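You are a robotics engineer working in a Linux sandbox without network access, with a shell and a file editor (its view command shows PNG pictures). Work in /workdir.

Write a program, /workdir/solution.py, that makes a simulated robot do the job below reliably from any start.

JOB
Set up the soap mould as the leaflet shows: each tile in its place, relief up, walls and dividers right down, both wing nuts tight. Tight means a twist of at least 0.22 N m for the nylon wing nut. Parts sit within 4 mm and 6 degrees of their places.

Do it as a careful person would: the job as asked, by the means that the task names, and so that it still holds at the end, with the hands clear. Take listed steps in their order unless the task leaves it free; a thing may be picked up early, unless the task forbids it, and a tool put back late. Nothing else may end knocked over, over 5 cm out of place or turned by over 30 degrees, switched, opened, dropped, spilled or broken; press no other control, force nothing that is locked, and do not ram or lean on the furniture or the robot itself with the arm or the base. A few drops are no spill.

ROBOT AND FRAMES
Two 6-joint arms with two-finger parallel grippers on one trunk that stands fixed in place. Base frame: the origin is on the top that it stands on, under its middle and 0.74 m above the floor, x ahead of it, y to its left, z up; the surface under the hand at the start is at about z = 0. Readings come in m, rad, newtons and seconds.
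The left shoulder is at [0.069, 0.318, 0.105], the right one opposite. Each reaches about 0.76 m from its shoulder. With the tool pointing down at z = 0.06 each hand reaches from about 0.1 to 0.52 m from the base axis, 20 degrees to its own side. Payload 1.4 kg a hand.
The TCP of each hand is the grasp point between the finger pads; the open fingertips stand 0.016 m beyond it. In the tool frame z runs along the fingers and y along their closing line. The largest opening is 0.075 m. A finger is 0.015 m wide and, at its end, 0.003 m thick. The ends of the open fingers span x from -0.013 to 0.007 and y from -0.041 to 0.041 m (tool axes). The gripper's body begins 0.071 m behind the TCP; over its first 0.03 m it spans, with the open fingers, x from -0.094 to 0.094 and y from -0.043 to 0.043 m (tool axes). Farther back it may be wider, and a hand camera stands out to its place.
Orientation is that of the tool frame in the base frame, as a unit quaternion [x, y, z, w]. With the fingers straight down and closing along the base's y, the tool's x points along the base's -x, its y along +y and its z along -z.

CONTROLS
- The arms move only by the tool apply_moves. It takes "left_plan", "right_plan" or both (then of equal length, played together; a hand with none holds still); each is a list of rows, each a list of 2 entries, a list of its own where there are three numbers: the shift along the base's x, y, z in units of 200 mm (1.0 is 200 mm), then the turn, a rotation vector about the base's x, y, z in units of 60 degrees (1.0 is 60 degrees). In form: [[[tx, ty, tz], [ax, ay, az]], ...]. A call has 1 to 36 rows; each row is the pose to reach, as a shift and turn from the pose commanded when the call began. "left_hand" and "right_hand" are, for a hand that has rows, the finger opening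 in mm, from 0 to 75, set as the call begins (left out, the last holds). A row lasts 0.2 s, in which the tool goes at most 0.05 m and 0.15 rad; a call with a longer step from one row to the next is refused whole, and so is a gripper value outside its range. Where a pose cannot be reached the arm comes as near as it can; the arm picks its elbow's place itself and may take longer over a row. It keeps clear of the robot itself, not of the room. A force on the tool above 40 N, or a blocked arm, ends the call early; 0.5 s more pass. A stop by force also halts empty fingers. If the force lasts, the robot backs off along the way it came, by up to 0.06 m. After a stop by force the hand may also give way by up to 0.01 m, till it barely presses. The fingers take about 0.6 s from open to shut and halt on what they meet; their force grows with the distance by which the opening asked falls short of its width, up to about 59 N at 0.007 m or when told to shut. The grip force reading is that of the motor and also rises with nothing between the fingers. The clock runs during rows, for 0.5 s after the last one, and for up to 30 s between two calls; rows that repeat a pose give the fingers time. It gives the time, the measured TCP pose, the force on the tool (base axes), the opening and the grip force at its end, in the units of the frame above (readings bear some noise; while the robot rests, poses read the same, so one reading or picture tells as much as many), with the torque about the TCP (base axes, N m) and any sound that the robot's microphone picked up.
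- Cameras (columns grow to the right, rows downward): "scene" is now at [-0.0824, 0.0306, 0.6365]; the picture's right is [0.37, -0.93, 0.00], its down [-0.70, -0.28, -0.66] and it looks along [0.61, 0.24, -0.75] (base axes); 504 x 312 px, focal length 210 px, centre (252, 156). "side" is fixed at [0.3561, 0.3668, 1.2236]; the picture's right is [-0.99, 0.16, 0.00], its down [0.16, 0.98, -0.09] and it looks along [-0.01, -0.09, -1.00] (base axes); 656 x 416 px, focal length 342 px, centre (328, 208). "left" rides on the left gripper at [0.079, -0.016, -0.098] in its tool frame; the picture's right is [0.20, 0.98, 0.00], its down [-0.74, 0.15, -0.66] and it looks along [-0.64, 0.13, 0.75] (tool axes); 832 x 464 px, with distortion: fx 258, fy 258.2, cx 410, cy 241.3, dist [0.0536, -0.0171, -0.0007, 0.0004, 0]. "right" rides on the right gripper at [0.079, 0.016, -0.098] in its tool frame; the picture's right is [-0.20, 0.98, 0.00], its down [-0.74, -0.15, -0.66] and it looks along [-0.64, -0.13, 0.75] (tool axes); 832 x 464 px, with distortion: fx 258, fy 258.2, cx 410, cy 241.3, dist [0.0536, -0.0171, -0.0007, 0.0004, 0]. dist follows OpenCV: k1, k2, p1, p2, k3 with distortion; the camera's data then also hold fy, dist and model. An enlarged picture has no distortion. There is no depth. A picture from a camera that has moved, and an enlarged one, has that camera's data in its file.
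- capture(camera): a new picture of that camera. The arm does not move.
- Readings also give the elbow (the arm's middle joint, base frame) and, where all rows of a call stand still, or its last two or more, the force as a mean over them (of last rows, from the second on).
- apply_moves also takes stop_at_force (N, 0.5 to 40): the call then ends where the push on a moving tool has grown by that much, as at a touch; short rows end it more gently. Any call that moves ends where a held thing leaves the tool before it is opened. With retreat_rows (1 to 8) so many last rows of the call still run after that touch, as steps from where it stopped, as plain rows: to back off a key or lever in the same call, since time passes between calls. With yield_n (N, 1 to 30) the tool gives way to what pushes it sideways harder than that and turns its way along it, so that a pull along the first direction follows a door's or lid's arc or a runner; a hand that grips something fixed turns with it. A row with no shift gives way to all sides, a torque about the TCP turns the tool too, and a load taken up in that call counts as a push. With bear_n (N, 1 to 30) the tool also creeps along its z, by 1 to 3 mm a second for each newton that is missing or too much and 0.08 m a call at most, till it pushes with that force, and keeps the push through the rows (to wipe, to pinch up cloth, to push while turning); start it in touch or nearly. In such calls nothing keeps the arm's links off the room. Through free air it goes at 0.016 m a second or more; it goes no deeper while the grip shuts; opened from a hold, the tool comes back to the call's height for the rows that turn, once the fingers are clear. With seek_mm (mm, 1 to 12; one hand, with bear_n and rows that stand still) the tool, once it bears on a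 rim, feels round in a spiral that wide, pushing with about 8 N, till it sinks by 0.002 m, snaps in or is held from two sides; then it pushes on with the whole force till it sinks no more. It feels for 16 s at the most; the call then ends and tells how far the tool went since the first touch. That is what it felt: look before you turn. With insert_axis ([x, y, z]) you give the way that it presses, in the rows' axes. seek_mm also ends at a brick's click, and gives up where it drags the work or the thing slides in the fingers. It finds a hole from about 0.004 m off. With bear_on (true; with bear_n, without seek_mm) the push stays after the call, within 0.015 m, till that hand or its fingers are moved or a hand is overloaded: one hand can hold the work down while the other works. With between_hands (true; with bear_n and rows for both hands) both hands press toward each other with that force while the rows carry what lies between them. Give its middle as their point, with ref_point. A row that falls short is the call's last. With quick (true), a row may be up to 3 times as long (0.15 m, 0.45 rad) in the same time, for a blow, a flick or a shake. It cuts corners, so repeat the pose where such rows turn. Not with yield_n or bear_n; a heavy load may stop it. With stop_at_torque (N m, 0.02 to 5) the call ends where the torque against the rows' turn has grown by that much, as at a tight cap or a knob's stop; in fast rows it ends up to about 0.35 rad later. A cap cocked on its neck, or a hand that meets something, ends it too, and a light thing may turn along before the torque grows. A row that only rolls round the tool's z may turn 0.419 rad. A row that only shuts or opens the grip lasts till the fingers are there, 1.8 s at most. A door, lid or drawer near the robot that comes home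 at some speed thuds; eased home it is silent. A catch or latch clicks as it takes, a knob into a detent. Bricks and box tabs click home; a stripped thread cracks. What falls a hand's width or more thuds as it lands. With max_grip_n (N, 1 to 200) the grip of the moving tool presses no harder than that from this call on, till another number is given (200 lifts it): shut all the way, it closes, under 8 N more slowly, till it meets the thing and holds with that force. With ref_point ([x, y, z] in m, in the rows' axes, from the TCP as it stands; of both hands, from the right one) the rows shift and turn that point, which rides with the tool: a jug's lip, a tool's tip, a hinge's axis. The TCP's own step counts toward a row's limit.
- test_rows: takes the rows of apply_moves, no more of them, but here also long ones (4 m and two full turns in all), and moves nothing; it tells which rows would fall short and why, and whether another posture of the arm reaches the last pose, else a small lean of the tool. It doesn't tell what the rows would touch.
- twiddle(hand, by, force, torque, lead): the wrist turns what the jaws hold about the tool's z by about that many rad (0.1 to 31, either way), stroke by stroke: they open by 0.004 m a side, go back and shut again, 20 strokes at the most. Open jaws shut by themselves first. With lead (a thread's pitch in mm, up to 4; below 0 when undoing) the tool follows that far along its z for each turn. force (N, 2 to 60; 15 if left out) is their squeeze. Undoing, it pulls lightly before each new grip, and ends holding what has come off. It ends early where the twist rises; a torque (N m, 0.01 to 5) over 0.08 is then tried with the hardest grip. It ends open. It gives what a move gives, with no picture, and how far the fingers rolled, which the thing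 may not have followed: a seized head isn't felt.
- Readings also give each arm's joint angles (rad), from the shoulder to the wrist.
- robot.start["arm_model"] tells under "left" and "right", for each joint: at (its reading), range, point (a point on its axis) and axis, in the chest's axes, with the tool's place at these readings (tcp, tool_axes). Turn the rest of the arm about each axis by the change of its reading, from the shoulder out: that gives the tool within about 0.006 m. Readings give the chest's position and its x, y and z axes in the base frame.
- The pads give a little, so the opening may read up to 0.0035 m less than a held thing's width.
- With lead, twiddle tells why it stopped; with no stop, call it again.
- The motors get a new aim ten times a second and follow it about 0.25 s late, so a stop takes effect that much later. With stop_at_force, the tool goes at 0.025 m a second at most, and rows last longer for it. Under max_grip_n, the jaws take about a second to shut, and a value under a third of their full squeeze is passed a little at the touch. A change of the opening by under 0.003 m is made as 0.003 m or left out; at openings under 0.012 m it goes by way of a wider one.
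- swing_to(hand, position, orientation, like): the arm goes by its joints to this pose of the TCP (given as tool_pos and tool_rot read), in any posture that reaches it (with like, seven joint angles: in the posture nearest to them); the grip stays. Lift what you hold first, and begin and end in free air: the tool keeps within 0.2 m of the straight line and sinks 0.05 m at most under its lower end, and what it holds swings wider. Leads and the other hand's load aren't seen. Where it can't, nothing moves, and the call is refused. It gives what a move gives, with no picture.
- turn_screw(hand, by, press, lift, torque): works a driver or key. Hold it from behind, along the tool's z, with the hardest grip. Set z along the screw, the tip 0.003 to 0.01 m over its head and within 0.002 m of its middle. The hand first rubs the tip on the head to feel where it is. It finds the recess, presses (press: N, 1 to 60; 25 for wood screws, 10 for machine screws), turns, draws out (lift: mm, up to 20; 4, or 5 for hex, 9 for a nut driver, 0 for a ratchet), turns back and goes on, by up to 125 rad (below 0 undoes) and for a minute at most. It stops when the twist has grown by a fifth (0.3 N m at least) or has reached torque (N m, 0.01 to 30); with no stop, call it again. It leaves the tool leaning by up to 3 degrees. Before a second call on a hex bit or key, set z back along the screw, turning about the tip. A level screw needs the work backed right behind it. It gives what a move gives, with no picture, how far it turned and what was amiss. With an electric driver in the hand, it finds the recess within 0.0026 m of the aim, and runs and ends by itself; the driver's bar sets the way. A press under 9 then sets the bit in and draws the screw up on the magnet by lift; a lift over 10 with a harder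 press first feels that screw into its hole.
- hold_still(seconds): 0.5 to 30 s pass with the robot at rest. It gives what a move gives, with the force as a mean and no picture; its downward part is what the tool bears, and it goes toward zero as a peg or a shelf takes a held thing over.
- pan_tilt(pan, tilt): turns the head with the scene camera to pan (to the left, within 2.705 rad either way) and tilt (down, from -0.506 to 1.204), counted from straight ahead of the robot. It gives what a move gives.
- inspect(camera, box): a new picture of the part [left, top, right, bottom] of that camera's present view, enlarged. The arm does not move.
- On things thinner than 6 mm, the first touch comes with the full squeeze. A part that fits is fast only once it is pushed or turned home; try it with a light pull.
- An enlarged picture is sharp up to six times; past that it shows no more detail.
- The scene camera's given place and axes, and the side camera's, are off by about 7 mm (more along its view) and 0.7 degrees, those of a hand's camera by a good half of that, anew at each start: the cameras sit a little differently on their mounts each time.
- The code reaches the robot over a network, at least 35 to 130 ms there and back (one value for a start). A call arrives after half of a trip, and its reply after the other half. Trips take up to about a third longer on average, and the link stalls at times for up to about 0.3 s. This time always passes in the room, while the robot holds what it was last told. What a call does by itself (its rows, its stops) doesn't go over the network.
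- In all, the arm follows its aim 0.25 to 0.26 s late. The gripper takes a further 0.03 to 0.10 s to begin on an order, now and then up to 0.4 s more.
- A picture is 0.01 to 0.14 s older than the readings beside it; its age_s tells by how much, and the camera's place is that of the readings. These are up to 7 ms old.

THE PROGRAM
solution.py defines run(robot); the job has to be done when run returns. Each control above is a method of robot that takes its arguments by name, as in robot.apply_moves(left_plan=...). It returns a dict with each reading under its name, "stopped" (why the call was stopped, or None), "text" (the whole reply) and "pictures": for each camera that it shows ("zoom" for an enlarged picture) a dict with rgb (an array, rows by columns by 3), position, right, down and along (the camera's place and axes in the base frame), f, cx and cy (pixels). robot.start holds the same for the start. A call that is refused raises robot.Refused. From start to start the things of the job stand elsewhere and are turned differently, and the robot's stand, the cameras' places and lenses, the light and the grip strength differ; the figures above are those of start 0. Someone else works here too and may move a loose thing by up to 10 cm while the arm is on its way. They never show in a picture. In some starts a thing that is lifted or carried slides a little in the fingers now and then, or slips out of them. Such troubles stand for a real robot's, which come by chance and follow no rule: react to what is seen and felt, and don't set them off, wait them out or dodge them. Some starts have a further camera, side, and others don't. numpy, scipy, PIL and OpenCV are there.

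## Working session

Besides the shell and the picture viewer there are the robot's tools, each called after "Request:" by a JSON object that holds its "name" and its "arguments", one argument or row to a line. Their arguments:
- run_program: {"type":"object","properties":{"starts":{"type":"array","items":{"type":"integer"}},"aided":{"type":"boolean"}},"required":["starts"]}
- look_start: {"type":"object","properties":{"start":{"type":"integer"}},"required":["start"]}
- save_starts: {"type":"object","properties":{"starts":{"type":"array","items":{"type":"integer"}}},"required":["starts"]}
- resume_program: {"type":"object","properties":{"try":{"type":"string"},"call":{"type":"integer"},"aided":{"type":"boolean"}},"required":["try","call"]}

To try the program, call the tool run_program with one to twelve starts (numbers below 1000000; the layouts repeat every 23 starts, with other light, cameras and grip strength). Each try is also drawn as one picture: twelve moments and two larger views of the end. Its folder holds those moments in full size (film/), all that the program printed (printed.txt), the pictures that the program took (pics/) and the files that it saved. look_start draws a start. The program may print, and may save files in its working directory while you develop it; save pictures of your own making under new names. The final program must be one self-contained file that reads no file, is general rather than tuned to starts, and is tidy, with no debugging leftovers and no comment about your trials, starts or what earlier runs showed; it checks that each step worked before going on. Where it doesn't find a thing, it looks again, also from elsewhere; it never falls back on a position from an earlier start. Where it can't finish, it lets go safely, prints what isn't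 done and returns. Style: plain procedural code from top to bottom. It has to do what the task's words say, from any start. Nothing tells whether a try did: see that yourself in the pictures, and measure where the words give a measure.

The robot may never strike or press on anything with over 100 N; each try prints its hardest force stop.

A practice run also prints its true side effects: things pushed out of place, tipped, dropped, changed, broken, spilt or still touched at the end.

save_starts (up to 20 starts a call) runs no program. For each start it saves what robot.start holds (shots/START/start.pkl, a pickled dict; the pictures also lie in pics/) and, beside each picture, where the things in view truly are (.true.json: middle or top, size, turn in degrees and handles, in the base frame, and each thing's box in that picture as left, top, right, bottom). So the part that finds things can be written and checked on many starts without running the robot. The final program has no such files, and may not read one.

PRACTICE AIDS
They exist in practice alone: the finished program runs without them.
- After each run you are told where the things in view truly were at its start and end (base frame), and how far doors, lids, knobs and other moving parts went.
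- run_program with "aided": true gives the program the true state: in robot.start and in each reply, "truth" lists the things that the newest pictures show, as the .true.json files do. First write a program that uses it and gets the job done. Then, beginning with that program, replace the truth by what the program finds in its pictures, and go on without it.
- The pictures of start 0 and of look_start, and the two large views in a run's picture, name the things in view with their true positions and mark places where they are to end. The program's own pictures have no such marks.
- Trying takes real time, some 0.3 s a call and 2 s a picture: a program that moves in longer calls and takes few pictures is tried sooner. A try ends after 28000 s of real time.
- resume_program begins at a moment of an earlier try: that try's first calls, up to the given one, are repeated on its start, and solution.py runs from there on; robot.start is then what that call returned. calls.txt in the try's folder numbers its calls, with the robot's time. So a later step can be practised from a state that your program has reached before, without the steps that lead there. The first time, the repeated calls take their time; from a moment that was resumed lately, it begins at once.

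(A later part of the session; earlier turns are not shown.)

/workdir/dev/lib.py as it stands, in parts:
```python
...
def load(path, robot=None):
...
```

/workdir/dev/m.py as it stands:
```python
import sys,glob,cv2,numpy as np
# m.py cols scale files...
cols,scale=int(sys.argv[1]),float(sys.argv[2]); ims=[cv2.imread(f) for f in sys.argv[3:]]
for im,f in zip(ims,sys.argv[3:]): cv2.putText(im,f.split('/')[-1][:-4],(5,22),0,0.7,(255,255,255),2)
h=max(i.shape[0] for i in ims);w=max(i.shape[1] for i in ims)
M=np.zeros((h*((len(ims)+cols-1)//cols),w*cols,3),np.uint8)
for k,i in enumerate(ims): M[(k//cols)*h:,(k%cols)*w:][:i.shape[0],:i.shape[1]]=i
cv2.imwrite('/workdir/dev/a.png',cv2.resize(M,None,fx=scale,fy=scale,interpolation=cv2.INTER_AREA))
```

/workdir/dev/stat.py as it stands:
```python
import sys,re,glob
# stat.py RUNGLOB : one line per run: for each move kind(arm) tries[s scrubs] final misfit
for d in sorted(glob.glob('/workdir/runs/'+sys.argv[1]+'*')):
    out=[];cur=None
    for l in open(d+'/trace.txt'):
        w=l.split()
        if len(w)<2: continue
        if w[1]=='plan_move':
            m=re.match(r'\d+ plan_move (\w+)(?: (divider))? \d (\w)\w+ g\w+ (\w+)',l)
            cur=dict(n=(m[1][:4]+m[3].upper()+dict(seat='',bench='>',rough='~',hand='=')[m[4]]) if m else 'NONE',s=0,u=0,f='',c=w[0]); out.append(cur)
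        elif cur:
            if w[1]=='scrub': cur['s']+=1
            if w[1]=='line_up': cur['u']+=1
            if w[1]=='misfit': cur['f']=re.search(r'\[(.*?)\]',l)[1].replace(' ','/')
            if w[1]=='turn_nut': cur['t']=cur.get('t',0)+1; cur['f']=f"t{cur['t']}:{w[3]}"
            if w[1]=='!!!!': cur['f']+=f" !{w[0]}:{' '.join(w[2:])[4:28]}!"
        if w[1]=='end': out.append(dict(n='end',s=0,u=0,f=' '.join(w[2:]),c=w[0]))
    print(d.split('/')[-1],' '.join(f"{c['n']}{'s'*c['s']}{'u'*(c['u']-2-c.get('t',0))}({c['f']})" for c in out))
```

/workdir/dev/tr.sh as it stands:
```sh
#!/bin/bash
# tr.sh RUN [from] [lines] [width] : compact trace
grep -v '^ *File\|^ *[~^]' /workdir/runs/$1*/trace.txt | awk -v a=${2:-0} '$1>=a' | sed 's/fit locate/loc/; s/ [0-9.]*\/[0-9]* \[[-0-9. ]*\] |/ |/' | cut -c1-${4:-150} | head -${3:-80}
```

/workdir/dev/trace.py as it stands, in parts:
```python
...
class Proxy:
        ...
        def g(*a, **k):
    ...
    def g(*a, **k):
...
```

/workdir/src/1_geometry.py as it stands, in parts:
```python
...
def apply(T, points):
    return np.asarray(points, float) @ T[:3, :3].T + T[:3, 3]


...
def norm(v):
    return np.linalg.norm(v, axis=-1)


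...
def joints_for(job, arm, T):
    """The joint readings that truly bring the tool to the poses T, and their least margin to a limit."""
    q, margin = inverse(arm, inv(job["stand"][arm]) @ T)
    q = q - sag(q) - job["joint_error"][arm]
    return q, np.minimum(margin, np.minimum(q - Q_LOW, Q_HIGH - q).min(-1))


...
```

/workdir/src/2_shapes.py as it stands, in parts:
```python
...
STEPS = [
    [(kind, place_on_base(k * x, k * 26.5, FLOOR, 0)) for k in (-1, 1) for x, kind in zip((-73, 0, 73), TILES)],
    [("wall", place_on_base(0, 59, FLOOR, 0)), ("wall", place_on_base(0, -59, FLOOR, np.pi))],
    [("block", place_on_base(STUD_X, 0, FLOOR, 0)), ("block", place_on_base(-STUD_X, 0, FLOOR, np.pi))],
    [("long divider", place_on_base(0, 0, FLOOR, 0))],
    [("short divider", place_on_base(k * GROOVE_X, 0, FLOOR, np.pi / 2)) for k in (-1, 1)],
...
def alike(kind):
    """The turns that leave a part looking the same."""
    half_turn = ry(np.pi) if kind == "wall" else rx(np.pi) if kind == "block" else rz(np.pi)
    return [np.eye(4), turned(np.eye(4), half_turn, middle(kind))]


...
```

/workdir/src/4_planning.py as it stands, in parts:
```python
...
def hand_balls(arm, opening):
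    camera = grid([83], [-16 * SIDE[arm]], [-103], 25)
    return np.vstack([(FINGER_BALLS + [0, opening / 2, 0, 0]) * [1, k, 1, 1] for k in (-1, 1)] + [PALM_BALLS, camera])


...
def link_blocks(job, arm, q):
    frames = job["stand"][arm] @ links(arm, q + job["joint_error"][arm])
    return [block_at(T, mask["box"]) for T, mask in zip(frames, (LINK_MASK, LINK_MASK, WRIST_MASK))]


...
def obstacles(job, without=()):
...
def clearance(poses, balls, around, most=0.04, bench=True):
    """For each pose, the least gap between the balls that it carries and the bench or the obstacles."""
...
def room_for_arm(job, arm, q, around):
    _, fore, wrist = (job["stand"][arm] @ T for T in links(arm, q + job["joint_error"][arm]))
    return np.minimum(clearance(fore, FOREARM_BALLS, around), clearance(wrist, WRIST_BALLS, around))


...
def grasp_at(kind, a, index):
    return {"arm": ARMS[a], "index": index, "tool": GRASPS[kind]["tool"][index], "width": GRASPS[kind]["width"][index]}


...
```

Request:
{"name": "run_program", "arguments": {
  "starts": [69,70,72,76,81,88]
}}

```text
start 69: the program ran to its end; ended at 2491 s after 1641 calls; force stops 0; side effects: none; picture: runs/044_start69/film.png
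truly, at the start (base frame, m): mould base middle [0.321, 0.231, 0.047], turned -87.0 degrees; flower tile middle [0.439, -0.014, 0.007], turned -93.0 degrees; sun tile middle [0.609, -0.058, 0.007], turned -65.0 degrees; leaf tile middle [0.464, -0.178, 0.007], turned -37.0 degrees; leaf tile middle [0.515, 0.02, 0.007], turned 0.0 degrees; sun tile middle [0.315, -0.1, 0.007], turned 68.0 degrees; flower tile middle [0.701, -0.074, 0.007], turned -86.0 degrees; long divider middle [0.358, 0.537, 0.03], turned 7.0 degrees; side wall middle [0.364, 0.433, 0.025], turned -3.0 degrees; end block middle [0.217, -0.037, 0.025], turned -50.0 degrees; short divider middle [0.283, 0.576, 0.03], turned 7.0 degrees; clamp cleat middle [0.222, 0.73, 0.012], turned 141.0 degrees; side wall middle [0.338, 0.481, 0.025], turned 1.0 degrees; end block middle [0.346, -0.297, 0.025], turned -26.0 degrees; short divider middle [0.422, 0.593, 0.03], turned 7.0 degrees; clamp cleat middle [0.444, 0.707, 0.012], turned 11.0 degrees
truly, at the end (base frame, m): mould base middle [0.309, 0.226, 0.047], turned -82.0 degrees; flower tile middle [0.272, 0.294, 0.025], turned 98.0 degrees; sun tile middle [0.335, 0.23, 0.025], turned 98.0 degrees; leaf tile middle [0.293, 0.15, 0.025], turned 99.0 degrees; leaf tile middle [0.325, 0.302, 0.025], turned 98.0 degrees; sun tile middle [0.283, 0.222, 0.025], turned 98.0 degrees; flower tile middle [0.346, 0.158, 0.025], turned -81.0 degrees; long divider middle [0.31, 0.226, 0.043], turned -82.0 degrees; side wall middle [0.367, 0.234, 0.043], turned -82.0 degrees; end block middle [0.292, 0.348, 0.043], turned 98.0 degrees; short divider middle [0.315, 0.19, 0.043], turned 8.0 degrees; clamp cleat middle [0.327, 0.106, 0.07], turned 97.0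 degrees; side wall middle [0.252, 0.218, 0.043], turned 98.0 degrees; short divider middle [0.305, 0.262, 0.043], turned 9.0 degrees; clamp cleat middle [0.29, 0.349, 0.07], turned -82.0 degrees; nylon wing nut middle [0.291, 0.348, 0.092], turned 114.0 degrees
Setback: the cleat does not go in
Setback: the nut does not go in
Setback: the nut does not go in
Setback: the fingers do not get around the nut
Setback: the nut does not go in
Setback: the nut does not go in
Setback: the fingers do not get around the nut
The mould is set up.

start 70: the program ran to its end; ended at 1308 s after 769 calls; force stops 0; side effects: none; picture: runs/044_start70/film.png
truly, at the start (base frame, m): mould base middle [0.266, -0.021, 0.047], turned 166.0 degrees; flower tile middle [0.415, -0.18, 0.007], turned 0.0 degrees; sun tile middle [0.522, -0.286, 0.007], turned 20.0 degrees; leaf tile middle [0.416, -0.323, 0.007], turned 109.0 degrees; leaf tile middle [0.497, -0.169, 0.007], turned 0.0 degrees; sun tile middle [0.259, -0.216, 0.007], turned -121.0 degrees; flower tile middle [0.62, -0.212, 0.007], turned 4.0 degrees; long divider middle [0.281, 0.316, 0.03], turned 4.0 degrees; side wall middle [0.344, 0.208, 0.025], turned -177.0 degrees; end block middle [0.24, -0.327, 0.025], turned -163.0 degrees; short divider middle [0.208, 0.359, 0.03], turned 4.0 degrees; clamp cleat middle [0.215, 0.453, 0.012], turned -114.0 degrees; side wall middle [0.344, 0.261, 0.025], turned -1.0 degrees; end block middle [0.314, -0.414, 0.025], turned -10.0 degrees; short divider middle [0.348, 0.369, 0.03], turned 4.0 degrees; clamp cleat middle [0.469, 0.544, 0.012], turned -34.0 degrees
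truly, at the end (base frame, m): mould base middle [0.265, -0.02, 0.047], turned 166.0 degrees; flower tile middle [0.188, -0.029, 0.025], turned -14.0 degrees; sun tile middle [0.259, -0.046, 0.025], turned -14.0 degrees; leaf tile middle [0.201, 0.023, 0.025], turned 166.0 degrees; leaf tile middle [0.33, -0.064, 0.025], turned -14.0 degrees; sun tile middle [0.272, 0.005, 0.025], turned 166.0 degrees; flower tile middle [0.343, -0.013, 0.025], turned -14.0 degrees; long divider middle [0.266, -0.021, 0.043], turned -14.0 degrees; side wall middle [0.251, -0.077, 0.043], turned 166.0 degrees; end block middle [0.385, -0.05, 0.043], turned -14.0 degrees; short divider middle [0.301, -0.029, 0.043], turned 76.0 degrees; clamp cleat middle [0.146, 0.009, 0.07], turned 166.0 degrees; side wall middle [0.28, 0.036, 0.043], turned -14.0 degrees; end block middle [0.146, 0.009, 0.043], turned 166.0 degrees; short divider middle [0.231, -0.013, 0.043], turned -104.0 degrees; clamp cleat middle [0.384, -0.05, 0.07], turned 166.0 degrees
Setback: the cleat is not where it was seen
The mould is set up.

start 72: the program ran to its end; ended at 1674 s after 984 calls; force stops 0; side effects: none; picture: runs/044_start72/film.png
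truly, at the start (base frame, m): mould base middle [0.27, 0.163, 0.047], turned -2.0 degrees; flower tile middle [0.385, 0.013, 0.007], turned 0.0 degrees; sun tile middle [0.489, -0.07, 0.007], turned 13.0 degrees; leaf tile middle [0.332, -0.167, 0.007], turned 36.0 degrees; leaf tile middle [0.506, 0.082, 0.007], turned -15.0 degrees; sun tile middle [0.389, -0.069, 0.007], turned 62.0 degrees; flower tile middle [0.667, -0.067, 0.007], turned 150.0 degrees; long divider middle [0.368, 0.52, 0.03], turned 2.0 degrees; side wall middle [0.37, 0.38, 0.025], turned -3.0 degrees; end block middle [0.244, 0.009, 0.025], turned 165.0 degrees; short divider middle [0.297, 0.565, 0.03], turned 2.0 degrees; clamp cleat middle [0.297, 0.75, 0.012], turned -1.0 degrees; side wall middle [0.326, 0.464, 0.025], turned 6.0 degrees; end block middle [0.485, -0.313, 0.025], turned -98.0 degrees; short divider middle [0.436, 0.571, 0.03], turned 2.0 degrees; clamp cleat middle [0.439, 0.705, 0.012], turned -109.0 degrees
truly, at the end (base frame, m): mould base middle [0.27, 0.163, 0.047], turned -2.0 degrees; flower tile middle [0.196, 0.138, 0.025], turned -2.0 degrees; sun tile middle [0.271, 0.189, 0.025], turned -2.0 degrees; leaf tile middle [0.342, 0.134, 0.025], turned 178.0 degrees; leaf tile middle [0.198, 0.191, 0.025], turned -2.0 degrees; sun tile middle [0.269, 0.136, 0.025], turned 178.0 degrees; flower tile middle [0.344, 0.187, 0.025], turned 178.0 degrees; long divider middle [0.27, 0.162, 0.043], turned -2.0 degrees; side wall middle [0.272, 0.222, 0.043], turned -2.0 degrees; end block middle [0.147, 0.167, 0.043], turned 178.0 degrees; short divider middle [0.306, 0.161, 0.043], turned 88.0 degrees; clamp cleat middle [0.392, 0.16, 0.07], turned 178.0 degrees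; side wall middle [0.268, 0.105, 0.043], turned 178.0 degrees; end block middle [0.393, 0.159, 0.043], turned -2.0 degrees; short divider middle [0.233, 0.164, 0.043], turned -92.0 degrees; clamp cleat middle [0.148, 0.167, 0.07], turned -4.0 degrees
Setback: the block is not where it was seen
Setback: the cleat is not where it was seen
The mould is set up.

start 76: the program ran to its end; ended at 1499 s after 924 calls; force stops 0; side effects: none; picture: runs/044_start76/film.png
truly, at the start (base frame, m): mould base middle [0.225, -0.017, 0.047], turned 179.0 degrees; flower tile middle [0.405, -0.161, 0.007], turned -20.0 degrees; sun tile middle [0.637, -0.268, 0.007], turned 113.0 degrees; leaf tile middle [0.271, -0.242, 0.007], turned 112.0 degrees; leaf tile middle [0.506, -0.121, 0.007], turned 15.0 degrees; sun tile middle [0.498, -0.266, 0.007], turned -1.0 degrees; flower tile middle [0.474, -0.352, 0.007], turned 111.0 degrees; long divider middle [0.327, 0.328, 0.03], turned -8.0 degrees; side wall middle [0.313, 0.186, 0.025], turned 8.0 degrees; end block middle [0.229, -0.368, 0.025], turned -167.0 degrees; short divider middle [0.264, 0.385, 0.03], turned -8.0 degrees; clamp cleat middle [0.383, 0.471, 0.012], turned 80.0 degrees; side wall middle [0.426, 0.254, 0.025], turned 1.0 degrees; end block middle [0.164, -0.199, 0.025], turned 30.0 degrees; short divider middle [0.403, 0.366, 0.03], turned -8.0 degrees; clamp cleat middle [0.518, 0.45, 0.012], turned -175.0 degrees
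truly, at the end (base frame, m): mould base middle [0.225, -0.017, 0.047], turned 179.0 degrees; flower tile middle [0.151, -0.043, 0.025], turned -1.0 degrees; sun tile middle [0.225, 0.01, 0.025], turned 0.0 degrees; leaf tile middle [0.152, 0.01, 0.025], turned 180.0 degrees; leaf tile middle [0.297, -0.044, 0.025], turned 0.0 degrees; sun tile middle [0.224, -0.044, 0.025], turned -1.0 degrees; flower tile middle [0.298, 0.009, 0.025], turned 179.0 degrees; long divider middle [0.225, -0.017, 0.043], turned -1.0 degrees; side wall middle [0.225, 0.042, 0.043], turned 0.0 degrees; end block middle [0.347, -0.018, 0.043], turned 0.0 degrees; short divider middle [0.261, -0.018, 0.043], turned -91.0 degrees; clamp cleat middle [0.101, -0.016, 0.07], turned -1.0 degrees; side wall middle [0.224, -0.076, 0.043], turned 179.0 degrees; end block middle [0.102, -0.015, 0.043], turned 179.0 degrees; short divider middle [0.189, -0.017, 0.043], turned -91.0 degrees; clamp cleat middle [0.347, -0.019, 0.07], turned -1.0 degrees
Setback: the block or the mould is not where it should be
The mould is set up.

start 81: the program ran to its end; ended at 1517 s after 917 calls; force stops 0; side effects: none; picture: runs/044_start81/film.png
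truly, at the start (base frame, m): mould base middle [0.238, -0.005, 0.047], turned 180.0 degrees; flower tile middle [0.349, -0.163, 0.007], turned 128.0 degrees; sun tile middle [0.53, -0.267, 0.007], turned -1.0 degrees; leaf tile middle [0.255, -0.319, 0.007], turned -13.0 degrees; leaf tile middle [0.462, -0.175, 0.007], turned 6.0 degrees; sun tile middle [0.256, -0.203, 0.007], turned 71.0 degrees; flower tile middle [0.615, -0.257, 0.007], turned 91.0 degrees; long divider middle [0.315, 0.323, 0.03], turned 8.0 degrees; side wall middle [0.239, 0.161, 0.025], turned -16.0 degrees; end block middle [0.256, -0.414, 0.025], turned 68.0 degrees; short divider middle [0.24, 0.361, 0.03], turned 8.0 degrees; clamp cleat middle [0.203, 0.487, 0.012], turned -85.0 degrees; side wall middle [0.354, 0.248, 0.025], turned 2.0 degrees; end block middle [0.411, -0.46, 0.025], turned 67.0 degrees; short divider middle [0.378, 0.38, 0.03], turned 8.0 degrees; clamp cleat middle [0.388, 0.474, 0.012], turned -107.0 degrees
truly, at the end (base frame, m): mould base middle [0.238, -0.004, 0.047], turned -180.0 degrees; flower tile middle [0.165, -0.031, 0.025], turned -180.0 degrees; sun tile middle [0.238, -0.031, 0.025], turned 0.0 degrees; leaf tile middle [0.165, 0.022, 0.025], turned 0.0 degrees; leaf tile middle [0.311, -0.031, 0.025], turned 0.0 degrees; sun tile middle [0.238, 0.022, 0.025], turned 0.0 degrees; flower tile middle [0.311, 0.022, 0.025], turned 0.0 degrees; long divider middle [0.238, -0.005, 0.043], turned 1.0 degrees; side wall middle [0.238, 0.054, 0.043], turned 0.0 degrees; end block middle [0.36, -0.003, 0.043], turned 1.0 degrees; short divider middle [0.201, -0.005, 0.043], turned -90.0 degrees; clamp cleat middle [0.114, -0.006, 0.07], turned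 -180.0 degrees; side wall middle [0.238, -0.063, 0.043], turned -179.0 degrees; end block middle [0.115, -0.006, 0.043], turned -180.0 degrees; short divider middle [0.275, -0.005, 0.043], turned -90.0 degrees; clamp cleat middle [0.362, -0.003, 0.07], turned 177.0 degrees
The mould is set up.

start 88: the program ran to its end; ended at 1524 s after 883 calls; force stops 0; side effects: none; picture: runs/044_start88/film.png
truly, at the start (base frame, m): mould base middle [0.326, 0.229, 0.047], turned -91.0 degrees; flower tile middle [0.312, 0.007, 0.007], turned -28.0 degrees; sun tile middle [0.548, -0.047, 0.007], turned -1.0 degrees; leaf tile middle [0.373, -0.127, 0.007], turned 6.0 degrees; leaf tile middle [0.517, 0.051, 0.007], turned -71.0 degrees; sun tile middle [0.418, -0.056, 0.007], turned -10.0 degrees; flower tile middle [0.529, -0.17, 0.007], turned 57.0 degrees; long divider middle [0.393, 0.508, 0.03], turned -2.0 degrees; side wall middle [0.341, 0.411, 0.025], turned -2.0 degrees; end block middle [0.293, -0.115, 0.025], turned 14.0 degrees; short divider middle [0.324, 0.558, 0.03], turned -2.0 degrees; clamp cleat middle [0.347, 0.726, 0.012], turned -179.0 degrees; side wall middle [0.428, 0.457, 0.025], turned 4.0 degrees; end block middle [0.154, 0.042, 0.025], turned 97.0 degrees; short divider middle [0.464, 0.554, 0.03], turned -2.0 degrees; clamp cleat middle [0.474, 0.677, 0.012], turned 39.0 degrees
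truly, at the end (base frame, m): mould base middle [0.326, 0.23, 0.047], turned -91.0 degrees; flower tile middle [0.3, 0.303, 0.025], turned -91.0 degrees; sun tile middle [0.352, 0.229, 0.025], turned 89.0 degrees; leaf tile middle [0.298, 0.157, 0.025], turned 89.0 degrees; leaf tile middle [0.354, 0.303, 0.025], turned -90.0 degrees; sun tile middle [0.3, 0.23, 0.025], turned -91.0 degrees; flower tile middle [0.351, 0.156, 0.025], turned 89.0 degrees; long divider middle [0.326, 0.229, 0.043], turned 89.0 degrees; side wall middle [0.267, 0.23, 0.043], turned 89.0 degrees; end block middle [0.328, 0.352, 0.043], turned 89.0 degrees; short divider middle [0.327, 0.265, 0.043], turned -1.0 degrees; clamp cleat middle [0.324, 0.108, 0.07], turned 88.0 degrees; side wall middle [0.385, 0.228, 0.043], turned -91.0 degrees; end block middle [0.325, 0.106, 0.043], turned -91.0 degrees; short divider middle [0.326, 0.192, 0.043], turned -1.0 degrees; clamp cleat middle [0.328, 0.352, 0.07], turned -92.0 degrees
Setback: the short divider is not where it was seen
Setback: the cleat is not where it was seen
The mould is set up.
```

```bash
cd /workdir; python dev/stat.py 044; grep -h "solve_calibration head" runs/044*/trace.txt | cut -c1-50; grep -h marks runs/044*/trace.txt | awk '{print $NF}' | tr -d ']' | sort -n | tail -3 | tr '\n' ' '; ls runs/044_start69/film
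```

```text
044_start69 sunL(0.6/0.4) flowL(0.5/0.3) leafR(0.4/0.7) leafL(0.8/0.3) sunR>() sunL(0.4/-0.2) flowR~(455.5/-56.4) flowL(0.9/0.3) wallLs(0.6/-0.1) wallL(0.6/0.2) blocL(0.6/-0.2) blocR>() blocL(0.8/-0.3) longL(1.3/-0.4) shorL(1.1/0.4) shorLs(1.5/0.7) cleaL(0.6/-0.1) cleaLsssssuuuuu(3.4/8.6 !675:cleat does not go in!) cleaL>() cleaL(1.2/0.4) nutRu(t13:0.49) nutL>() nutLssuuuuuuuu(4./10.4 !1001:nut does not go in!) nutLsssuuuuuu(1.5/5.5 !1102:nut does not go in!) nutL~() nutL( !1143:fingers do not get aroun!) nutLsssuuuuuuu(1.2/5./ !1267:nut does not go in!) nutLsuuuuuuuu(1.3/5.2 !1383:nut does not go in!) nutL~() nutL( !1437:fingers do not get aroun!) nutL(t14:0.48) end(real=2438)
044_start70 sunR(0.5/-0.2) flowR(0.5/-0.1) leafR(0.2/0.1) sunR(1./0.7) leafR(0.4/0.2) flowR(0.7/0.2) wallL(1.1/0./) wallLsu(1.1/-0.2) blocR(1.2/0.7) blocR(1.2/0./) longL(1.7/0.6) shorL(1.2/0.8) shorLu(0.7/0.3) cleaL(528.8/-58./) cleaL(0.8/-0.3) cleaL(0.8/0.3) nutL(t13:0.47) nutR(t13:0.46) end(real=1202)
044_start72 flowL(0.3/-0.1) sunR(0.7/-0.3) leafR(0.6/-0.3) leafL(0.4/0.3) sunR(1.4/-0.3) flowR~(458.3/-13.3) flowR(0.5/-0.7) wallLu(0.4/-0.4) wallL(1.4/0.5) blocL(275.1/32.5) blocR(1.2/0.4) blocRs(1.3/0.3) longL(1./0.1) shorL(0.9/0.5) shorL(1./0.4) cleaL(2./0.1) cleaL>(701.9/-57.2) cleaL>() cleaL(1.2/-0.2) nutL(t13:0.51) nutL~() nutL(t14:0.51) end(real=1464)
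044_start76 leafR(0.4/-0.1) flowR(0.5/-0.1) sunR(0.5/0./) flowR(0.5/0.1) leafR(0.5/0.3) sunR~(389.3/-18.7) sunR(0.8/-0.3) wallL(0.5/0.5) wallL(0.2/0./) blocR(0.5/40.6 !331:block or the mould is no!) blocRs(1.2/0.2) blocR>() blocR(0.8/1.6) longL(1.2/-0.1) shorL(1./0.1) shorL(0.8/0.4) cleaL(1.1/1.1) cleaL(1.3/0.5) nutL(t13:0.79) nutR>() nutR(t13:0.57) end(real=1342)
044_start81 flowR(0.5/-0.1) sunR(0.3/-0.3) leafR(0.4/0./) sunR(0.7/0.4) leafR(0.5/0.1) flowR>() flowR(0.7/0.1) wallLsu(1.2/0./) wallL(0.6/-0.3) blocRsssuuu(1.3/0.7) blocR>() blocR(1.3/0.5) longL(1.7/-0.1) shorLsu(1.5/0.6) shorL(1.3/0.9) cleaL(0.7/0.2) cleaL(0.8/0.2) nutLs(t13:0.51) nutL>() nutLsuu(t16:0.48) end(real=1379)
044_start88 flowL(0.6/0.3) sunLsu(0.7/0.4) leafR(0.6/0.3) leafL(0.3/0.3) flowR(0.5/0.4) sunRu(0.7/0.6) wallL(0.2/-0.2) wallL(1.2/0./) blocLs(1.2/0.2) blocL(0.6/-0.1) longL(0.7/-0.7) shorR=(300./-12.3) shorL(1.4/0.3) shorL(0.7/0.6) cleaLs(2.4/-0.2) cleaL~(413.8/-57./) cleaL~(169.1/-34.6) cleaL(0.7/1.6) nutL(t13:0.47) nutL>() nutL(t14:0.48) end(real=1313)
74 solve_calibration head [0.3 0.4 0.3 0.3] dq[0. 
73 solve_calibration head [0.4 0.3 0.3 0.5] dq[0. 
75 solve_calibration head [0.1 0.3 0.2 0.2] dq[0. 
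73 solve_calibration head [0.1 0.3 0.2 0.2] dq[0. 
73 solve_calibration head [0.3 0.5 0.3 0.6] dq[0. 
73 solve_calibration head [0.3 0.2 0.6 0.2] dq[0. 
0.0 0.0 0.0 00_0s.png
01_78s.png
02_139s.png
03_234s.png
04_376s.png
05_598s.png
06_828s.png
07_1080s.png
08_1348s.png
09_1663s.png
10_2049s.png
11_2491s.png
```

```bash
cd /workdir; dev/tr.sh 044_start69 618 30 130; echo ...; dev/tr.sh 044_start69 940 40 130
```

```text
618 loc x2 left | cleat 1 0.66/198 [-0.1 0. 0.1 0. 0. 0. ]
618 misfit cleat [3.6 8.3] [-0.4 3.5 5.9 1.7 0.3 -0.2]
625 line_up [1. 0.1 0.2 0. -0.1 0.1] F[1 0 2] lag[-3 0 -5]
626 lower [3.2 0.2 6.5 0.2 -0.8 0. ] z 87.9 F[-2 0 6] lag[-6 0 -11]
628 loc x2 left | cleat 1 0.62/205 [0. 0. 0. 0.1 0. -0.1]
628 misfit cleat [3. 7.] [-0.1 3. 6.3 0.5 -0.2 0. ]
629 scrub z 85.5 F[-2 -1 5] lag[-6 -1 -11]
630 lower [2.7 0.9 3.6 -0.2 -1.1 0.4] z 85.3 F[-2 0 8] lag[-7 -1 -15]
632 loc x2 left | cleat 1 0.63/202 [0. 0.1 0.1 0. 0. 0. ]
632 misfit cleat [3.6 7.6] [-0.5 3.2 6.2 1. -0.2 0.5]
640 line_up [1.1 0.2 1.2 -0.1 -0.1 -0.1] F[1 0 1] lag[-8 0 -7]
642 lower [1.3 0. 4.5 0.3 -1.2 -0.1] z 85.4 F[-1 1 6] lag[-10 0 -16]
644 loc x2 left | cleat 1 0.63/206 [0. 0. 0. 0. 0. 0.]
644 misfit cleat [2. 7.7] [-0.2 1.9 6.1 1.2 0.2 -0.2]
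645 scrub z 85.0 F[0 -1 5] lag[-11 -1 -16]
646 lower [3.3 0.3 4.1 0.3 -1.4 0.1] z 85.0 F[-4 -1 8] lag[-13 -1 -20]
648 loc x2 left | cleat 1 0.63/203 [0. 0. 0. 0. 0. 0.]
648 misfit cleat [3.4 8.2] [-0.5 3.3 6.2 1.5 0.1 0.2]
651 line_up [-0.2 -0.1 0.6 -0.1 -0.1 0. ] F[2 0 1] lag[-8 0 -10]
653 lower [1. 0.2 3.7 0.1 -0.8 0.1] z 85.3 F[-2 -1 7] lag[-10 0 -18]
655 loc x2 left | cleat 1 0.63/203 [0. 0. 0. 0. 0. 0.]
655 misfit cleat [2.5 7.2] [-0.5 2.4 6.2 0.7 0.1 0. ]
656 scrub z 85.3 F[-3 -2 8] lag[-10 -1 -18]
657 lower [2.8 1. 3.2 0.4 -0.8 0.1] z 84.7 F[-5 -2 11] lag[-12 -1 -21]
659 loc x2 left | cleat 1 0.63/202 [0. 0. 0. 0. 0. 0.]
659 misfit cleat [3.3 7.3] [-0.5 3.2 5.9 0.9 0.4 0. ]
664 line_up [0.8 0.3 -0.2 0.2 0.1 -0.2] F[3 1 1] lag[-12 -2 -9]
666 lower [1.1 -0.1 5.1 0.5 -1.5 -0.1] z 85.7 F[-2 0 4] lag[-13 -2 -18]
668 loc x2 left | cleat 1 0.64/200 [0. 0. 0. 0. 0. 0.]
668 misfit cleat [1.9 8.2] [0.2 1.8 6.1 1.5 0.4 -0.2]
...
940 loc x1 left | nut 2 0.64/143 [-0.2 -0.1 -0.3 0.4 -1.1 0.1]
940 misfit nut [1.2 5.2] [-0.8 0.7 4.6 2.4 1.1 -0.3]
950 line_up [0. 1. 1.4 0.7 -0.2 0.1] F[-1 0 3] lag[-1 -1 -7]
951 lower [1.6 3.2 12.6 1.7 -1.5 0.3] z 117.5 F[-2 -3 7] lag[-3 -4 -20]
954 loc x1 left | nut 2 0.69/148 [0.5 0.1 0.3 -0.2 2.1 -0.5]
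954 misfit nut [6.1 11.1] [1.8 5.7 10.2 4.7 -1. 0.4]
956 line_up [-0.1 -0.3 -0.7 0. -0.3 0.2] F[0 -1 1] lag[-1 -1 -6]
957 lower [0.1 -0.2 6.6 0.6 -0.4 -0.3] z 111.7 F[-2 -4 8] lag[-1 -1 -13]
960 loc x1 left | nut 2 0.69/147 [0.5 0.2 0.3 -1. 2. -0.4]
960 misfit nut [1.1 5.1] [-0.6 0.7 4.5 2.2 -1.2 -0.6]
968 line_up [-0.3 0.5 0.4 0.5 -0.1 0. ] F[1 0 1] lag[0 0 -3]
969 lower [0.6 2.2 12. 2.2 -1.3 -0.3] z 117.6 F[0 -1 7] lag[-1 -2 -15]
972 loc x1 left | leaf 2 0.64/75 [-0.1 -4.6 0.4 0.1 0. -0.9] | nut 2 0.74/145 [0.7 0.4 0.6 -1.2 3.2 -1.2]
972 misfit nut [6.8 12.5] [1.4 6.3 11.1 6.1 -2. -0.7]
975 line_up [-0.3 0. 0.5 0.1 0.2 0.2] F[2 0 2] lag[-1 1 -4]
976 lower [-0.9 0.9 7.2 -0.2 -0.8 0.9] z 113.1 F[-5 -5 8] lag[0 0 -11]
979 loc x1 left | leaf 2 0.72/78 [0. -3.9 0.2 0.1 0. -0.3] | nut 2 0.70/156 [0. 0.2 0.1 -0.7 0.5 -0.2]
979 misfit nut [1.4 4.8] [-0.7 0. 4.2 0.8 -1.6 0.6]
983 line_up [0.2 -0.3 0.1 -0.2 0.2 -0.1] F[0 0 2] lag[0 2 -2]
984 lower [3.5 3.8 11.5 1.7 -1.4 0.2] z 117.6 F[-2 -2 6] lag[-4 -2 -14]
987 loc x1 left | nut 2 0.76/161 [0.2 0.1 0.1 -1. 0. 0.9]
987 misfit nut [9.2 10.7] [3.3 7.8 10.1 2.2 -1.2 -2. ]
992 line_up [0. 0.2 0. 0.2 -0.1 0. ] F[0 0 3] lag[-2 -1 -4]
993 lower [1.2 1.9 11.3 1.7 -0.9 -0.3] z 117.3 F[0 -2 8] lag[-3 -3 -16]
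996 loc x1 left | nut 2 0.69/155 [0. -0.1 -0.1 0. -0.3 0. ]
996 misfit nut [4. 10.4] [0. 3.9 10.2 1.5 0. -0.3]
1000 line_up [-0.1 -0.4 -0.4 0. 0.2 0.1] F[0 0 1] lag[-2 0 -4]
1001 lower [-1.1 0.9 6.7 0.3 -0.9 0.8] z 112.7 F[-2 -3 7] lag[-1 -1 -11]
1001 !!!! the nut does not go in
1001 ==== take_stock t=1548 real=1473 placed=16 478MB
1013 fit find_group x1 head | base 0.83/736 [-5.7 -1. 0.1 -0.1 0. 0.2] | nut 1 0.86/69 [0. 0. 0.3 0.4 -0.7 1.8]
1013 find_group base True
1013 out_of_place []
1013 out_of_place []
1013 survey 2 views 
1013 ==== next_move t=1560 real=1485 placed=16 478MB
1013 plan_move nut 2 left g54 seat cost 2.5 [293 357 87]
1017 loc x1 left | base 0.94/670 [2.9 0.6 0. 0.1 0.1 -0.1] | nut 2 0.75/151 [0.2 0.1 -0.1 1.1 0.3 -1.1]
1017 misfit nut [4.2 22.7] [-1.2 -3.2 22.3 -0.4 -1. 2. ]
1018 line_up [0.2 0.1 0.8 0.1 0.4 -0.3] F[1 -1 1] lag[-1 2 -2]
```

View /workdir/runs/044_start69/film.png

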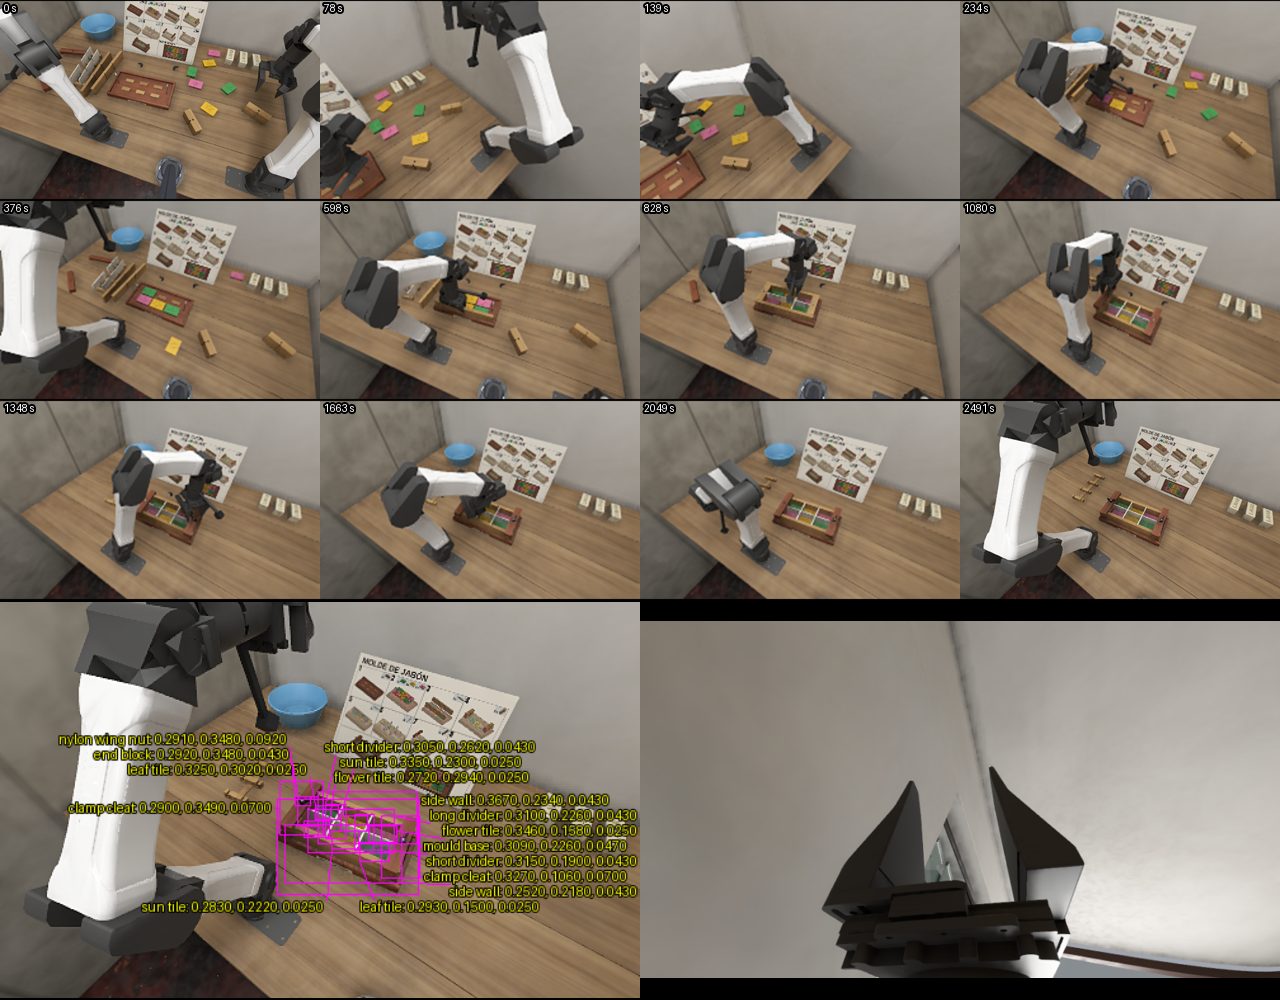

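```bash
cd /workdir; python dev/m.py 1 0.9 runs/044_start69/fit_{0632,0960}_locate.jpg; grep plan_move runs/044_start69/trace.txt | tail -13 | cut -c1-80; dev/tr.sh 044_start69 585 16 130
```

```text
687 plan_move cleat 1 left g62 bench cost 3.9 [140 -40 0]
695 plan_move cleat 1 left g6 seat cost 1.9 [301 360 57]
716 plan_move nut 1 right g43 seat cost 4.8 [316 114 87]
884 plan_move nut 2 left g59 bench cost 7.8 [165 -85 7]
905 plan_move nut 2 left g54 seat cost 5.1 [302 361 87]
1013 plan_move nut 2 left g54 seat cost 2.5 [293 357 87]
1114 plan_move nut 2 left g54 rough cost 4.1 [185 522 7]
1137 plan_move nut 2 left g90 seat cost 5.0 [293 358 87]
1175 plan_move nut 2 left g42 seat cost 5.0 [293 358 87]
1279 plan_move nut 2 left g42 seat cost 2.5 [291 358 87]
1395 plan_move nut 2 left g42 rough cost 4.1 [184 563 7]
1432 plan_move nut 2 left g6 seat cost 5.1 [282 354 87]
1469 plan_move nut 2 left g7 seat cost 7.0 [282 354 87]
585 loc x1 left | cleat 2 0.74/280 [0.4 -0.1 -0.4 -0.1 0.2 0.1]
585 misfit cleat [0.6 -0.1] [0.4 -0.1 -0.4 -0.1 0.2 0.1]
585 ==== next_move t=907 real=772 placed=14 478MB
585 plan_move cleat 1 left g62 seat cost 5.6 [305 359 58]
587 fit sight x1 left | cleat 1 0.85/173 [0.1 -0.4 0. 0.1 0. 0. ]
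593 line_up [-0.7 0.4 -2.5 -0.1 0.4 -0.3] F[-1 0 0] lag[-1 2 -4]
597 set_jaws left 0.0 -> 29.2 59.5 at [435.7 706.3 21.6] F[2 1 0] lag[-1 2 -1]
601 loc x2 left | cleat 1 0.67/219 [-1.5 -0.2 0.5 0.6 0.2 -0.2]
601 misfit cleat [2.5 44.9] [-0.8 -1.5 42.7 -1.4 -0.7 0.8]
604 line_up [0.1 0. 0.4 0. -0.2 -0.2] F[0 0 2] lag[2 0 -2]
605 lower [1.2 -0.1 0.6 0.2 -0.5 -0.2] z 99.9 F[1 0 1] lag[1 0 -2]
605 misfit cleat [1.6 21.5] [0.1 1.4 20.7 0.5 0.1 -0.2]
610 lower [2.5 1.4 2. 0.3 -1. 0. ] z 85.3 F[-3 -1 8] lag[-6 -2 -16]
610 misfit cleat [3.2 7.7] [-1.4 2.9 6.2 1. 0.2 0. ]
611 lower [2.5 0.7 3.9 0.3 -0.9 -0.1] z 84.8 F[-5 0 11] lag[-8 -2 -20]
613 loc x2 left | cleat 1 0.62/200 [-0.2 0. 0.2 0.2 -0.1 -0.1]
```

View /workdir/dev/a.png

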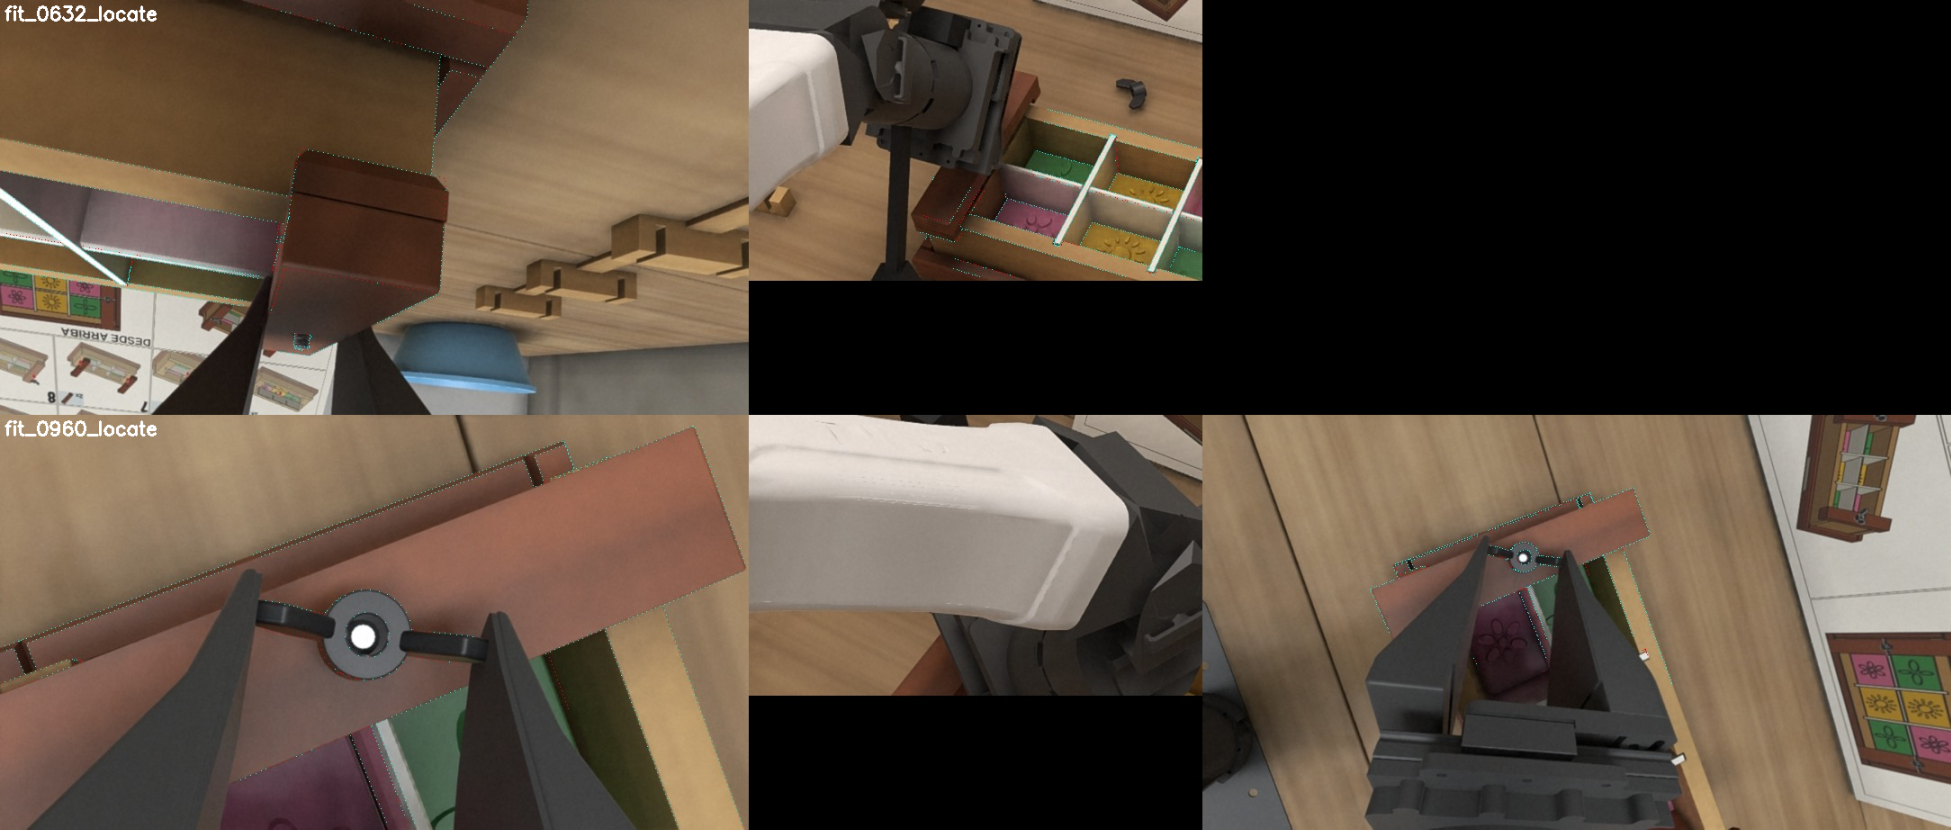

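```bash
cd /workdir; dev/tr.sh 044_start69 884 30 150; cat > /tmp/t.py <<'E'
exec(open('/workdir/dev/lib.py').read())
job=load('runs/044_start69/state_0585.pkl'); seat=STEPS[5][0][1] if norm((job['poses']['base']@STEPS[5][0][1])[:2,3]-[.305,.359])<.01 else STEPS[5][1][1]
around=obstacles(job,['cleat 1']); g=grasp_at('cleat',0,62)
for turn in alike('cleat'):
    T=job['poses']['base']@seat@turn@g['tool']; q,m=joints_for(job,'left',T)
    if m<0: continue
    print(T[:3,2],q,m); B=hand_balls('left',0.03)
    for b in around['blocks']:
        c=[clearance(T[None],B[i:i+1],{'blocks':[b]},bench=False)[0] for i in range(len(B))]
        if min(c)<0.008: print(b[0][:3,3],b[1],min(c)*1e3,B[np.argmin(c)]*1e3)
    print('cam',apply(T,B[-1,:3]),'own', [clearance(T[None],B[-1:],{'blocks':[b]},0.1,bench=False)[0]*1e3 for b in link_blocks(job,'left',q)], room_for_arm(job,'left',q[None],around))
E
python /tmp/t.py
```

```text
884 ==== next_move t=1407 real=1318 placed=16 478MB
884 plan_move nut 2 left g59 bench cost 7.8 [165 -85 7]
887 fit sight x1 left | nut 2 0.64/123 [1.8 -1. -0.1 1.7 1.3 1.3]
891 line_up [0.2 1.2 -0.5 -0.1 -0.1 0.1] F[1 1 2] lag[-3 -1 -7]
893 lower [-0.2 1.1 4.4 0.4 0.1 0. ] z 19.0 F[2 0 8] lag[-2 -2 -15]
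894 set_jaws left 0.0 -> 37.0 58.9 at [467. 313.3 19.1] F[0 0 6] lag[-1 -1 -16]
897 line_up [0.2 1. -0.5 0.1 -0.2 0. ] F[0 -2 1] lag[-2 0 -1]
902 lower [0.3 -0.4 1. -0.4 -0.1 0. ] z 17.3 F[-1 3 3] lag[-2 2 -11]
904 set_jaws left 56.0 -> 55.9 0.1 at [179.4 -76.5 18.5] F[0 2 0] lag[0 -1 0]
905 ==== next_move t=1438 real=1333 placed=16 478MB
905 plan_move nut 2 left g54 seat cost 5.1 [302 361 87]
907 fit sight x1 left | nut 2 0.56/122 [-0.5 0. -0.1 2. -2.3 -1. ]
908 line_up [0.8 -0.4 2.7 -0.9 1.1 0.1] F[2 1 0] lag[-2 2 -7]
909 lower [0.3 -0.7 3.4 -0.6 0.7 -0.1] z 18.2 F[3 2 6] lag[-2 2 -11]
910 set_jaws left 0.0 -> 36.6 58.7 at [183.7 -76. 18.3] F[2 0 4] lag[-2 3 -11]
915 loc x1 left | base 0.96/382 [2.6 0. 0. 0.1 0. 0.4] | nut 2 0.64/153 [1.5 -0.7 -2.5 0.4 0. 0.7]
915 misfit nut [3.4 26.6] [-0.3 -2.9 26.3 -1.3 0.5 -1. ]
916 line_up [0.1 -0.3 0.2 -0.1 -0.1 -0.2] F[1 0 1] lag[-1 3 -2]
917 lower [-0.5 0. 5.5 1. 0.1 -0.2] z 110.9 F[-3 -3 6] lag[-1 2 -8]
920 loc x1 left | nut 2 0.61/143 [0.4 -0.1 0.2 -0.2 1.7 0.1]
920 misfit nut [1.2 4.7] [-0.9 0.5 4.2 2.6 0.5 -0.6]
921 scrub z 110.7 F[-3 -4 6] lag[-1 2 -7]
922 lower [-1.3 0.3 5. 3.2 -0.8 -0.8] z 110.3 F[-7 -8 7] lag[0 2 -12]
925 loc x1 left | nut 2 0.61/135 [-0.3 0. -0.4 -0.1 -1.1 -0.1]
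925 misfit nut [1.2 4.7] [-0.8 0.5 4.3 2.3 0.4 -1. ]
931 line_up [0.4 0.3 -0.4 -0.1 -0.1 0.3] F[0 -1 0] lag[-2 0 -4]
932 lower [-0.1 0.5 6.5 0.4 -0.2 -0.2] z 111.4 F[-2 -5 7] lag[-2 0 -10]
935 loc x1 left | nut 2 0.64/148 [0.5 -0.1 0.3 0.3 2.1 0.2]
935 misfit nut [1.2 4.7] [-0.9 0.7 4.3 2.4 0.4 0.3]
936 scrub z 111.0 F[-3 -4 4] lag[-1 0 -10]
[ 0.64  0.03 -0.77] [-0.26 -0.5   2.48  0.52  1.42 -0.2 ] 0.32917082495728694
[0.31 0.36 0.04] [0.01 0.05 0.03] 0.2724482533628188 [ 7.  15.8 15.5  0.5]
[0.31 0.24 0.04] [0.11 0.   0.03] 1.9559866334351201 [  3.04 -17.69  15.5    0.5 ]
cam [0.17 0.34 0.11] own [np.float64(15.61199520614675), np.float64(100.0), np.float64(72.5500784860454)] [0.04]
```

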